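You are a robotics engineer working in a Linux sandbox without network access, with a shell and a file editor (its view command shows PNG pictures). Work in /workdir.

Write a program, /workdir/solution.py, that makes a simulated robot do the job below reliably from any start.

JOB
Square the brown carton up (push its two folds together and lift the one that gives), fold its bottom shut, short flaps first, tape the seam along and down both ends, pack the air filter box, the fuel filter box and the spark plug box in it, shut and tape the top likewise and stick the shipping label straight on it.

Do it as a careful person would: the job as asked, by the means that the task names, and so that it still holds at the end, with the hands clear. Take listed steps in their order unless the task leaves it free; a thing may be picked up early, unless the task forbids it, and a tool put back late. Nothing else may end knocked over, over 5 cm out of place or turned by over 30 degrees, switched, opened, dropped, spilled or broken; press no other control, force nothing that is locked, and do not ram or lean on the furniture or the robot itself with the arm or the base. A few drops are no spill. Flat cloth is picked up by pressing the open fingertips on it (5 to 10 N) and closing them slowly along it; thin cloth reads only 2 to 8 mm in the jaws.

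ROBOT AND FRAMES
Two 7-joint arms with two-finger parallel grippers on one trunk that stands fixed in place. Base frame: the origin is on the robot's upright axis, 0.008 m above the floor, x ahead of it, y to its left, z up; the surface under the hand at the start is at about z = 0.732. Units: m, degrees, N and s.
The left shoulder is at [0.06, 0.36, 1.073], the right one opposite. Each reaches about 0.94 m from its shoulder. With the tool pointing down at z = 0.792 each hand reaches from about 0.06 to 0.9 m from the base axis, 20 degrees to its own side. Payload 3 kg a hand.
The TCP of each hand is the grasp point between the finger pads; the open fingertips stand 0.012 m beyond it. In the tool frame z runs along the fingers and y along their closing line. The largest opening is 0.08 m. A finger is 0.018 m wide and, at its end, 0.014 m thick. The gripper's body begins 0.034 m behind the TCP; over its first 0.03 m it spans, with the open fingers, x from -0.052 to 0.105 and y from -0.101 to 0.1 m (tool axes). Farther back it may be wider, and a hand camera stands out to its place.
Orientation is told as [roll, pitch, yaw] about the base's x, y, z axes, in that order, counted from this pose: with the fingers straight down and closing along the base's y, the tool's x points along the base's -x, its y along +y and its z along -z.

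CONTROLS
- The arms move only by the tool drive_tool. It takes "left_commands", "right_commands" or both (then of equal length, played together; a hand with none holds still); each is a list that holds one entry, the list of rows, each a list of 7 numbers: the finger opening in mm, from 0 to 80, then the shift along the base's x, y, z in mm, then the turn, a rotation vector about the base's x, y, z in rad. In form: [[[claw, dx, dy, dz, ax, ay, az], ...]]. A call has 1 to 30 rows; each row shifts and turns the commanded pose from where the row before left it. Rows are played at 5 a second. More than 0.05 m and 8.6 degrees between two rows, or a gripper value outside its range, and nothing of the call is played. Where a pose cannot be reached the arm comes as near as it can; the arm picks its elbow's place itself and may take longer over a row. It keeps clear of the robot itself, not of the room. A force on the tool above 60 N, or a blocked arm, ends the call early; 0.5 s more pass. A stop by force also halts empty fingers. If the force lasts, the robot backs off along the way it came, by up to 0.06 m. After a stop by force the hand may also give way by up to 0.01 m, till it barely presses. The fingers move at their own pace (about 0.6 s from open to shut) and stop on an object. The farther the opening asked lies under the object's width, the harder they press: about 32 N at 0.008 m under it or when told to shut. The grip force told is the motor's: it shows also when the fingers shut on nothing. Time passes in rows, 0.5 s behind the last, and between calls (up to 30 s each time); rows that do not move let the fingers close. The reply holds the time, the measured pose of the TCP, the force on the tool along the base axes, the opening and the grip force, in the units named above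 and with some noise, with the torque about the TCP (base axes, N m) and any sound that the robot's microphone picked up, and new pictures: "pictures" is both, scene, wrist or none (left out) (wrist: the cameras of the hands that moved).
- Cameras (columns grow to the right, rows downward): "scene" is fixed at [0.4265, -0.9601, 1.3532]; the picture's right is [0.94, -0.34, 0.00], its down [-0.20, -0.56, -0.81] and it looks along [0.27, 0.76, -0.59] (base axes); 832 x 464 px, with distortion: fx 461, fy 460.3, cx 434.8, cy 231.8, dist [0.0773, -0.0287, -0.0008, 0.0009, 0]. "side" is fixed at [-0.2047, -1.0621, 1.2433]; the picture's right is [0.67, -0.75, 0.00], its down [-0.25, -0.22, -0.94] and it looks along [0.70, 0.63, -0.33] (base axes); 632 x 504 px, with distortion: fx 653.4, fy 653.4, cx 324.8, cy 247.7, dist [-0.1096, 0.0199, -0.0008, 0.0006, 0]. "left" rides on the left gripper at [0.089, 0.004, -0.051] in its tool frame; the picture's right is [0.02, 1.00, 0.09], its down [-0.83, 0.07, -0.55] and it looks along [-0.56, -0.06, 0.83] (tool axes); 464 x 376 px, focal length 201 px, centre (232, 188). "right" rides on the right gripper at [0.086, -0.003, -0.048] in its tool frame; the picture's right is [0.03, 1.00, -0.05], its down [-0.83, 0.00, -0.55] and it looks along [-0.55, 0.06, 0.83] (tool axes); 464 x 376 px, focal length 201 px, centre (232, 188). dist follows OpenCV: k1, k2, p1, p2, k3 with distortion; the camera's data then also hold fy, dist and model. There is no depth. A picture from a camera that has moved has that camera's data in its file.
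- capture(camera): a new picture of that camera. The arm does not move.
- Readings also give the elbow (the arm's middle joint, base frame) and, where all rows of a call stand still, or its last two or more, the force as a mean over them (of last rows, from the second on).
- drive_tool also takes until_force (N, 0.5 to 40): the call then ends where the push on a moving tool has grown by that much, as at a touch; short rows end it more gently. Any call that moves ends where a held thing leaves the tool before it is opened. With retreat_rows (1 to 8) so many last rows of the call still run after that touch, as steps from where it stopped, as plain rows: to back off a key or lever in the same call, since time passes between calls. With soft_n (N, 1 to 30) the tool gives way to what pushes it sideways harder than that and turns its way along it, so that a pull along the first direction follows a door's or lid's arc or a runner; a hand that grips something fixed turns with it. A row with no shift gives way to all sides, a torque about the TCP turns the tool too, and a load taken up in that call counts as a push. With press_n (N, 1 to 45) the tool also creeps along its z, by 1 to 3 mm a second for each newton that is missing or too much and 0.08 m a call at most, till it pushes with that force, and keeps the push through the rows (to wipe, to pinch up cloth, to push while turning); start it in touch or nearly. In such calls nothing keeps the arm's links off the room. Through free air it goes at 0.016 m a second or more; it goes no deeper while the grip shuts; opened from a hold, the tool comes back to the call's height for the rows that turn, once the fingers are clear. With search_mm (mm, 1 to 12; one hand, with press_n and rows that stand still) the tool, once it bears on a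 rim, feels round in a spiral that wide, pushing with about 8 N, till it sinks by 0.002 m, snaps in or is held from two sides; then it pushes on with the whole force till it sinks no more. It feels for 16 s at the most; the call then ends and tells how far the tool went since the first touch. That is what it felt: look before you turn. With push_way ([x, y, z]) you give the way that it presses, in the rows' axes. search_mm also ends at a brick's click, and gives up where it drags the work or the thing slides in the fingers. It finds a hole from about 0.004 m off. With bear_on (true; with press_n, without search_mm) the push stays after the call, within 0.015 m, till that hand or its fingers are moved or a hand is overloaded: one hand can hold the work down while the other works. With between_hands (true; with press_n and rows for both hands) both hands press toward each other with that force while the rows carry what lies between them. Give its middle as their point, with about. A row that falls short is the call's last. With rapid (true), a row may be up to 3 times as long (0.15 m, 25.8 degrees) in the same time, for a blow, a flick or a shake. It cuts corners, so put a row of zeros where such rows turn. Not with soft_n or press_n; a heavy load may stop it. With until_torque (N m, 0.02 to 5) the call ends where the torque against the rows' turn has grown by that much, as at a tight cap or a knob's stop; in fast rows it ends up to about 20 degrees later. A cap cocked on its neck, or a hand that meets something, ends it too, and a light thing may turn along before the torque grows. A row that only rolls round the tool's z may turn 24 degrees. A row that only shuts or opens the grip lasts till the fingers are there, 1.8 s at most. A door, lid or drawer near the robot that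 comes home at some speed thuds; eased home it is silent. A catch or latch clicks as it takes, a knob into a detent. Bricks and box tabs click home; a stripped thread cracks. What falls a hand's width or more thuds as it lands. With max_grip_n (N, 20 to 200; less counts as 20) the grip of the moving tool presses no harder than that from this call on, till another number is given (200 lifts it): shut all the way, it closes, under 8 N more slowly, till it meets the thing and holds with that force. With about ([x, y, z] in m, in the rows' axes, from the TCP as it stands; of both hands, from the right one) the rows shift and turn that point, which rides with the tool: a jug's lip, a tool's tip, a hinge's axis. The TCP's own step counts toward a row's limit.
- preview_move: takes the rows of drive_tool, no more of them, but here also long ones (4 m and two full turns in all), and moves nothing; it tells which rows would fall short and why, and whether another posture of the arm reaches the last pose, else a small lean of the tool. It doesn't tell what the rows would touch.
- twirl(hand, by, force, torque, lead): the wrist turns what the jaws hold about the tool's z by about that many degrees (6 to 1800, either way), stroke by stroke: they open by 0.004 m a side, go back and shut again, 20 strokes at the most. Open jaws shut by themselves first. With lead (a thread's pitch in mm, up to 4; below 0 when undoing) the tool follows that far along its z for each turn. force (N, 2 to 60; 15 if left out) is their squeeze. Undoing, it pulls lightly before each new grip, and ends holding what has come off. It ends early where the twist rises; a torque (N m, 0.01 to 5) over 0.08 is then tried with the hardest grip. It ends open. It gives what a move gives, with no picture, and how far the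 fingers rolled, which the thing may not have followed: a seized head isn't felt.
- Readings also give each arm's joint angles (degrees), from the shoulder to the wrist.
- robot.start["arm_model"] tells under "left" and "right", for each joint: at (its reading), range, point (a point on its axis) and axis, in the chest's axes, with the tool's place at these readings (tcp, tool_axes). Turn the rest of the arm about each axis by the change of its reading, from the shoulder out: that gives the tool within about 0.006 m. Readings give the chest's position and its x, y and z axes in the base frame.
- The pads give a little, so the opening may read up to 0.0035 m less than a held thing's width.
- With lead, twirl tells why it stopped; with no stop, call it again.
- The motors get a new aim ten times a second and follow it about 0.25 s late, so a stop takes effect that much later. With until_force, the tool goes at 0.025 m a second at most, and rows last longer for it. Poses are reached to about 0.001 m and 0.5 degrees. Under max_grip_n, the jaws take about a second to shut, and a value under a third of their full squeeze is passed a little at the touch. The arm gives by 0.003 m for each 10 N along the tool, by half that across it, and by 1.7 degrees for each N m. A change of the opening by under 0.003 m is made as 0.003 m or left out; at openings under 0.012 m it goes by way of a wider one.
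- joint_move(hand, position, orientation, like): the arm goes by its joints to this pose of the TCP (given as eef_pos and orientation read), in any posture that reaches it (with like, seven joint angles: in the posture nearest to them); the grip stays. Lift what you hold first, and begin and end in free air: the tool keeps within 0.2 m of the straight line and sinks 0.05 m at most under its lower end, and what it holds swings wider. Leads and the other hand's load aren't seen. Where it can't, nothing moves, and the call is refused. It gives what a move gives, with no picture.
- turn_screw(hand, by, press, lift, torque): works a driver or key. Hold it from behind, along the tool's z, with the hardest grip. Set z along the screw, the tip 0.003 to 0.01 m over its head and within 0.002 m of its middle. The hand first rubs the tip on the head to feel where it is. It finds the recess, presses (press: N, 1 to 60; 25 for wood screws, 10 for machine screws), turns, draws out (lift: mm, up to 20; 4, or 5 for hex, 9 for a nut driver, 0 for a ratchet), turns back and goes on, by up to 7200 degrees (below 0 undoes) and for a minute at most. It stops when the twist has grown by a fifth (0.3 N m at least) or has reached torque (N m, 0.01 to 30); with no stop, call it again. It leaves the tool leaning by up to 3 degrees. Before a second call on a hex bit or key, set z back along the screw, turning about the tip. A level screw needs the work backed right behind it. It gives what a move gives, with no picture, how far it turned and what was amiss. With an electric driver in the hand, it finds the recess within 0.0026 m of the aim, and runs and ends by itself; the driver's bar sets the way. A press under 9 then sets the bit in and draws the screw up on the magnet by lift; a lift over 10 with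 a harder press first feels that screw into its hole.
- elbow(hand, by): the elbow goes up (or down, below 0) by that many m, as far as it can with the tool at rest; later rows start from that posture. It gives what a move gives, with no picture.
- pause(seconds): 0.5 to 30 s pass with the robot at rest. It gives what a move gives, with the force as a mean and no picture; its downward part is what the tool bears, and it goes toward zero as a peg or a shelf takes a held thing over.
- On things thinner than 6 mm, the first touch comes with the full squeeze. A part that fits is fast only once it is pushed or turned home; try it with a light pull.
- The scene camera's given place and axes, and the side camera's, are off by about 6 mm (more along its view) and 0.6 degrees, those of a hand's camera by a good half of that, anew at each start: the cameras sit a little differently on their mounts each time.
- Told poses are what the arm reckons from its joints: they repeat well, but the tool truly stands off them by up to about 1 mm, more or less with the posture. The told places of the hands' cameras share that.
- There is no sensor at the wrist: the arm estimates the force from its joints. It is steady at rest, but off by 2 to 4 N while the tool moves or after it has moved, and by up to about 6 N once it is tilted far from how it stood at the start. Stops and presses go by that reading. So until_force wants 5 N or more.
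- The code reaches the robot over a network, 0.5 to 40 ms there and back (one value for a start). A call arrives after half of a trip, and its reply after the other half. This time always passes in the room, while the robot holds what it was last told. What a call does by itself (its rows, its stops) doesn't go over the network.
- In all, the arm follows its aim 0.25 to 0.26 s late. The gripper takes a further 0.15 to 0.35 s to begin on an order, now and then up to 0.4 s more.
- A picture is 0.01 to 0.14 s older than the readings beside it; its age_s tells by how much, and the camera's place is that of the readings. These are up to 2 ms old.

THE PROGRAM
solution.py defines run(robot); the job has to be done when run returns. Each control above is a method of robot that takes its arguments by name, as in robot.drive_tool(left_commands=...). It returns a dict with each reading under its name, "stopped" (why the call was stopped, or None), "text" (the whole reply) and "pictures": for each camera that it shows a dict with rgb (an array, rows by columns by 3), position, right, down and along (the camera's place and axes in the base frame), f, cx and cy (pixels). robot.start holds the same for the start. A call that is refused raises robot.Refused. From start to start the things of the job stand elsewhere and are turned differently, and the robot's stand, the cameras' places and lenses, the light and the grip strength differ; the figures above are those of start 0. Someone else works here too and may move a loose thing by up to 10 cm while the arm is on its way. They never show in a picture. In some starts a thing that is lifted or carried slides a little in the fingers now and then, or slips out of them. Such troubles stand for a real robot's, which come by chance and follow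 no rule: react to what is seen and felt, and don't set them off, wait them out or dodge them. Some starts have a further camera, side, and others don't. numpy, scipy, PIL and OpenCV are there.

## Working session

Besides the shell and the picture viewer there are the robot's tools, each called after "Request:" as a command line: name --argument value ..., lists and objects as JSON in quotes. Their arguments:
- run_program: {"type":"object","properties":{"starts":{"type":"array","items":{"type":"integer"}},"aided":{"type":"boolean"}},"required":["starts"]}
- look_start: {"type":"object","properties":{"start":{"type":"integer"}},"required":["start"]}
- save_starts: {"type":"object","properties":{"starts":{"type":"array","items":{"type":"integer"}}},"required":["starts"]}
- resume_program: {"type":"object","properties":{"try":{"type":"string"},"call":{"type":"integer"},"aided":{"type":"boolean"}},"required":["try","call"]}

Start 0 reads:
t: 0.0
left_eef_pos: [0.6792, 0.0398, 0.9863]
left_orientation: [0.0, -0.1, 0.0]
left_ft_force: [0.0, 0.0, 0.0]
left_ft_torque: [0.0, 0.0, 0.0]
left_finger_gap: 0.08
left_grasp_force: 0.1
left_joint angles: [23.8, 30.7, 4.4, 87.7, -2.5, 61.6, 28.8]
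left_elbow: [0.2701, 0.2609, 1.3031]
right_eef_pos: [0.4821, -0.4109, 1.0213]
right_orientation: [0.0, -0.1, 0.1]
right_ft_force: [0.0, 0.0, 0.0]
right_ft_torque: [0.0, 0.0, 0.0]
right_finger_gap: 0.08
right_grasp_force: 0.1
right_joint angles: [-8.3, -17.6, 1.4, 145.5, 0.5, 52.0, -7.3]
right_elbow: [0.044, -0.3562, 1.3989]
chest position: [-0.0, -0.0001, 1.073]
chest axes: [[1.0, 0.0, 0.0], [0.0, 1.0, 0.0], [0.0, 0.0, 1.0]]
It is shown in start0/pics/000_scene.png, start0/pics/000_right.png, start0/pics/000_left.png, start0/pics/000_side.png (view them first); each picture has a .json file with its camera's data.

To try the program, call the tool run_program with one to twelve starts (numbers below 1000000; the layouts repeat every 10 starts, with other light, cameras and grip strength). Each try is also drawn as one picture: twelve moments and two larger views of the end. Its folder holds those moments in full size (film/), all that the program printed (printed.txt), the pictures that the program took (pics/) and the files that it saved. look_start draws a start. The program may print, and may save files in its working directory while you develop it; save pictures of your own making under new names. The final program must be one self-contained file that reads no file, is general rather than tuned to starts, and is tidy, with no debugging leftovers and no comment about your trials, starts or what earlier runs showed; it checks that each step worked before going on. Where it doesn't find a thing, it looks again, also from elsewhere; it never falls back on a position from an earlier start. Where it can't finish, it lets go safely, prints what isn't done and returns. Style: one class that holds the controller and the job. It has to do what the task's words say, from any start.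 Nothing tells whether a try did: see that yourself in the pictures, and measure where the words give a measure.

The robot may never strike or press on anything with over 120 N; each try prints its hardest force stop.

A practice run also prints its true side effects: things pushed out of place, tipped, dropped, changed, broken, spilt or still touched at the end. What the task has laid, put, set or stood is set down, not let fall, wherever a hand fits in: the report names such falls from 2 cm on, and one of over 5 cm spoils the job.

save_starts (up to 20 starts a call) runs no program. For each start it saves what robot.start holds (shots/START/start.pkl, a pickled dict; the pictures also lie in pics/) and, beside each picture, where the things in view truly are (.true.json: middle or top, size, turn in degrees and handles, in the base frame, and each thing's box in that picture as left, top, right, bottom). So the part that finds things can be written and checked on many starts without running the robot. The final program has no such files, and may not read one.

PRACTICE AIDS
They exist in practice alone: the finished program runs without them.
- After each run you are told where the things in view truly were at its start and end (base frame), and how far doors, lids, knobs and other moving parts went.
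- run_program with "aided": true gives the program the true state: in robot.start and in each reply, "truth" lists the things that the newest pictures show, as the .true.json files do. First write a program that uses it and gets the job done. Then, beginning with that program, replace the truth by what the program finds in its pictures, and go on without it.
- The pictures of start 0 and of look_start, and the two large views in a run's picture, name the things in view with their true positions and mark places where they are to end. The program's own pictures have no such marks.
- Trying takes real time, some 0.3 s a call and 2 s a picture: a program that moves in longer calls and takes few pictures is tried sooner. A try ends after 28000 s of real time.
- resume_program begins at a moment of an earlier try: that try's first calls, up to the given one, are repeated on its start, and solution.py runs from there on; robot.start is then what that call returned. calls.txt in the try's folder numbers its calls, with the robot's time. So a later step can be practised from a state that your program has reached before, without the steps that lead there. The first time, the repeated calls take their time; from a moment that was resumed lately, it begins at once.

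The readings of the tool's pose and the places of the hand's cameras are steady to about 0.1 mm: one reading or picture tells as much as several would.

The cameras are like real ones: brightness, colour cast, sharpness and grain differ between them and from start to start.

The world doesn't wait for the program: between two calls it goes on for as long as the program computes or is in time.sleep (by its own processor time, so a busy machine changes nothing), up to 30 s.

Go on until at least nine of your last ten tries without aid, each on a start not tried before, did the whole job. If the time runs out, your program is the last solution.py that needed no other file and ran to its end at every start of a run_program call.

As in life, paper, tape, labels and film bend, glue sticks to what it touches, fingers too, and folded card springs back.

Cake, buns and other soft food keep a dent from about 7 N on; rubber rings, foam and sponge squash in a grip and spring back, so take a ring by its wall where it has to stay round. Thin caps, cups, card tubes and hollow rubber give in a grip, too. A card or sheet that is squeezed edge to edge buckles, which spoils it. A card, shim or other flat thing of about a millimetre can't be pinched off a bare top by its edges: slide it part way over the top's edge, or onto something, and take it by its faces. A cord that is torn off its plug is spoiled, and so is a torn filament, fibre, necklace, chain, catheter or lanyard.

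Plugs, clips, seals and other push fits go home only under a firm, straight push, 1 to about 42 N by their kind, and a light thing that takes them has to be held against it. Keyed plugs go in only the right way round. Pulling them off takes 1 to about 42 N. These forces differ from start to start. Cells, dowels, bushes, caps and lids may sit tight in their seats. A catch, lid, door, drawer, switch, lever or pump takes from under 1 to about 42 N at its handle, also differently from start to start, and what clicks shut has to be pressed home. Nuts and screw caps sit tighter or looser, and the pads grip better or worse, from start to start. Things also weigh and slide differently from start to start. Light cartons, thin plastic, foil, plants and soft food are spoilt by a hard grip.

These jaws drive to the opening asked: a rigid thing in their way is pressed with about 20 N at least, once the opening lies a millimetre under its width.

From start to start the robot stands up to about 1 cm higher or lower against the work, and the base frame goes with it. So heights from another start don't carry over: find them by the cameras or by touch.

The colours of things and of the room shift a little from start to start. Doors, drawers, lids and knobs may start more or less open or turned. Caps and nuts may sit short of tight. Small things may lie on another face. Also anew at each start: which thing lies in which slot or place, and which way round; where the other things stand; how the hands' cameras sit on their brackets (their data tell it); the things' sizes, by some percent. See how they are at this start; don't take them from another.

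```bash
cd /workdir; ls -laR . | head -50; nproc; free -g; python3 -c "import sys; print(sys.version)"; pip list 2>/dev/null
```

```text
.:
total 16
drwxr-xr-x  4 agent agent 4096 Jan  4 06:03 .
drwxr-xr-x 22 root  root  4096 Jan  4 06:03 ..
drwxr-xr-x  2 agent agent 4096 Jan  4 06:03 pics
drwxr-xr-x  3 agent agent 4096 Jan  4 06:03 start0

./pics:
total 8
drwxr-xr-x 2 agent agent 4096 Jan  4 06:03 .
drwxr-xr-x 4 agent agent 4096 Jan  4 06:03 ..

./start0:
total 12
drwxr-xr-x 3 agent agent 4096 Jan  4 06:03 .
drwxr-xr-x 4 agent agent 4096 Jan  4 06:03 ..
drwxr-xr-x 2 agent agent 4096 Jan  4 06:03 pics

./start0/pics:
total 1532
drwxr-xr-x 2 agent agent   4096 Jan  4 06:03 .
drwxr-xr-x 3 agent agent   4096 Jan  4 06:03 ..
-rw-r--r-- 1 agent agent    200 Jan  1  1970 000_left.json
-rw-r--r-- 1 agent agent 272607 Jan  1  1970 000_left.png
-rw-r--r-- 1 agent agent    198 Jan  1  1970 000_right.json
-rw-r--r-- 1 agent agent 292310 Jan  1  1970 000_right.png
-rw-r--r-- 1 agent agent    277 Jan  1  1970 000_scene.json
-rw-r--r-- 1 agent agent 510007 Jan  1  1970 000_scene.png
-rw-r--r-- 1 agent agent    279 Jan  1  1970 000_side.json
-rw-r--r-- 1 agent agent 460132 Jan  1  1970 000_side.png
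2
               total        used        free      shared  buff/cache   available
Mem:               3           0           3           0           0           3
Swap:              0           0           0
3.13.15 (main, Aug  5 2026, 12:25:43) [GCC 15.3.0]
```

View /workdir/start0/pics/000_scene.png

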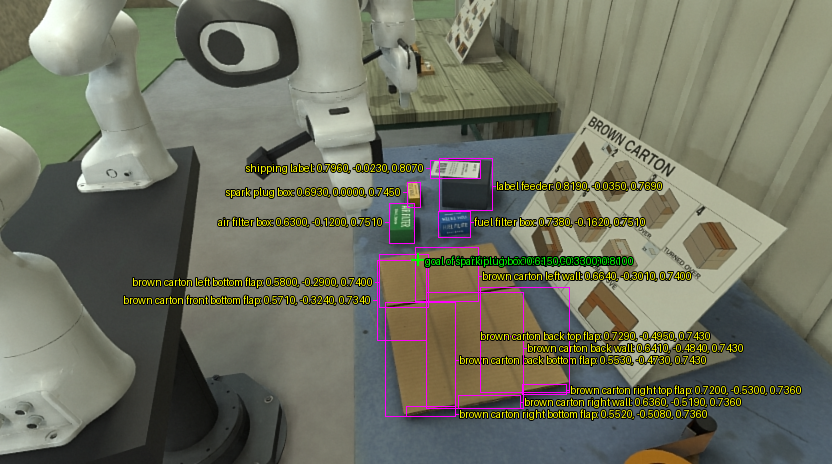

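View /workdir/start0/pics/000_right.png

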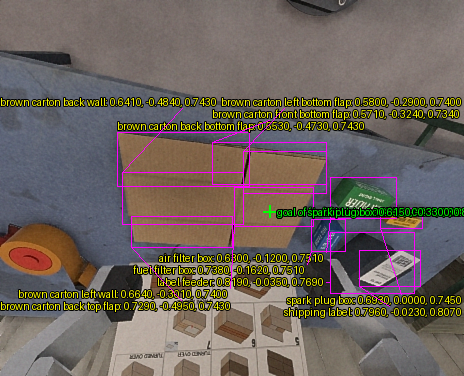

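View /workdir/start0/pics/000_left.png

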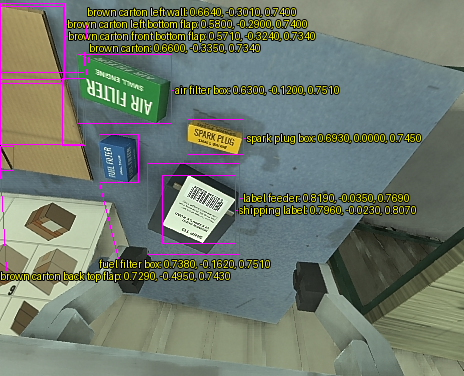

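View /workdir/start0/pics/000_side.png

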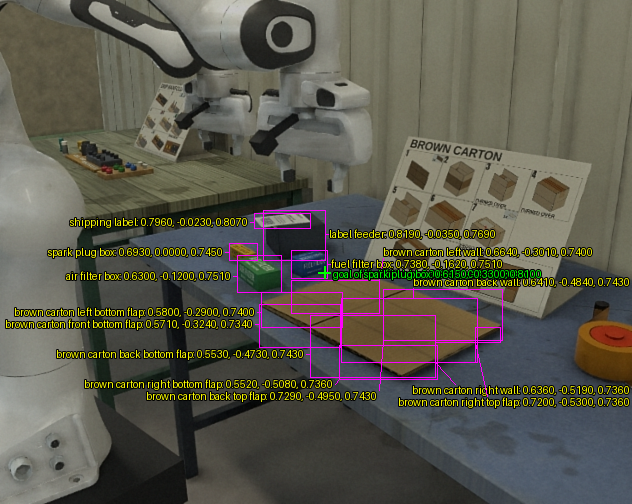

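Request:
save_starts --starts '[0,1,2,3,4,5,6,7,8,9,10,11,12,13,14,15,16,17,18,19]'

```text
shots/0: start.pkl, pics/000_scene.true.json, pics/000_right.true.json, pics/000_left.true.json, pics/000_side.true.json
shots/1: start.pkl, pics/000_scene.true.json, pics/000_right.true.json, pics/000_left.true.json, pics/000_side.true.json
shots/2: start.pkl, pics/000_scene.true.json, pics/000_right.true.json, pics/000_left.true.json, pics/000_side.true.json
shots/3: start.pkl, pics/000_scene.true.json, pics/000_right.true.json, pics/000_left.true.json, pics/000_side.true.json
shots/4: start.pkl, pics/000_scene.true.json, pics/000_right.true.json, pics/000_left.true.json, pics/000_side.true.json
shots/5: start.pkl, pics/000_scene.true.json, pics/000_right.true.json, pics/000_left.true.json, pics/000_side.true.json
shots/6: start.pkl, pics/000_scene.true.json, pics/000_right.true.json, pics/000_left.true.json, pics/000_side.true.json
shots/7: start.pkl, pics/000_scene.true.json, pics/000_right.true.json, pics/000_left.true.json, pics/000_side.true.json
shots/8: start.pkl, pics/000_scene.true.json, pics/000_right.true.json, pics/000_left.true.json, pics/000_side.true.json
shots/9: start.pkl, pics/000_scene.true.json, pics/000_right.true.json, pics/000_left.true.json, pics/000_side.true.json
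shots/10: start.pkl, pics/000_scene.true.json, pics/000_right.true.json, pics/000_left.true.json, pics/000_side.true.json
shots/11: start.pkl, pics/000_scene.true.json, pics/000_right.true.json, pics/000_left.true.json, pics/000_side.true.json
shots/12: start.pkl, pics/000_scene.true.json, pics/000_right.true.json, pics/000_left.true.json, pics/000_side.true.json
shots/13: start.pkl, pics/000_scene.true.json, pics/000_right.true.json, pics/000_left.true.json, pics/000_side.true.json
shots/14: start.pkl, pics/000_scene.true.json, pics/000_right.true.json, pics/000_left.true.json, pics/000_side.true.json
shots/15: start.pkl, pics/000_scene.true.json, pics/000_right.true.json, pics/000_left.true.json, pics/000_side.true.json
shots/16: start.pkl, pics/000_scene.true.json, pics/000_right.true.json, pics/000_left.true.json, pics/000_side.true.json
shots/17: start.pkl, pics/000_scene.true.json, pics/000_right.true.json, pics/000_left.true.json, pics/000_side.true.json
shots/18: start.pkl, pics/000_scene.true.json, pics/000_right.true.json, pics/000_left.true.json, pics/000_side.true.json
shots/19: start.pkl, pics/000_scene.true.json, pics/000_right.true.json, pics/000_left.true.json, pics/000_side.true.json
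```

```bash
cd /workdir; cat start0/pics/*.json; python3 -c "
import numpy, scipy, cv2, PIL; print(numpy.__version__, scipy.__version__, cv2.__version__, PIL.__version__)"; python3 -c "import matplotlib"; python3 -c "import mujoco"; which gcc g++
```

```text
{"position": [0.5903, 0.0442, 1.0366], "right": [-0.0238, 0.9958, -0.0882], "down": [0.8284, 0.0691, 0.5558], "along": [0.5596, -0.0598, -0.8266], "f": 200.9, "cx": 232.0, "cy": 188.0, "age_s": 0.024}{"position": [0.3951, -0.4128, 1.0685], "right": [-0.032, 0.9981, 0.0535], "down": [0.8325, -0.003, 0.5539], "along": [0.5531, 0.0622, -0.8308], "f": 200.7, "cx": 232.0, "cy": 188.0, "age_s": 0.021}{"position": [0.4265, -0.9601, 1.3532], "right": [0.9422, -0.335, 0.0], "down": [-0.1976, -0.5557, -0.8076], "along": [0.2705, 0.7609, -0.5898], "f": 461.0, "cx": 434.8, "cy": 231.8, "fy": 460.3, "dist": [0.0773, -0.0287, -0.0008, 0.0009, 0], "model": "radial", "age_s": 0.028}{"position": [-0.2047, -1.0621, 1.2433], "right": [0.6657, -0.7463, 0.0], "down": [-0.2471, -0.2204, -0.9436], "along": [0.7042, 0.6281, -0.3311], "f": 653.4, "cx": 324.8, "cy": 247.7, "fy": 653.4, "dist": [-0.1096, 0.0199, -0.0008, 0.0006, 0], "model": "radial", "age_s": 0.032}2.3.5 1.16.1 4.12.0 12.3.0Traceback (most recent call last):
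  File "<string>", line 1, in <module>
    import matplotlib
ModuleNotFoundError: No module named 'matplotlib'
which: no gcc in (/usr/local/sbin:/usr/local/bin:/usr/sbin:/usr/bin:/sbin:/bin)
which: no g++ in (/usr/local/sbin:/usr/local/bin:/usr/sbin:/usr/bin:/sbin:/bin)
```

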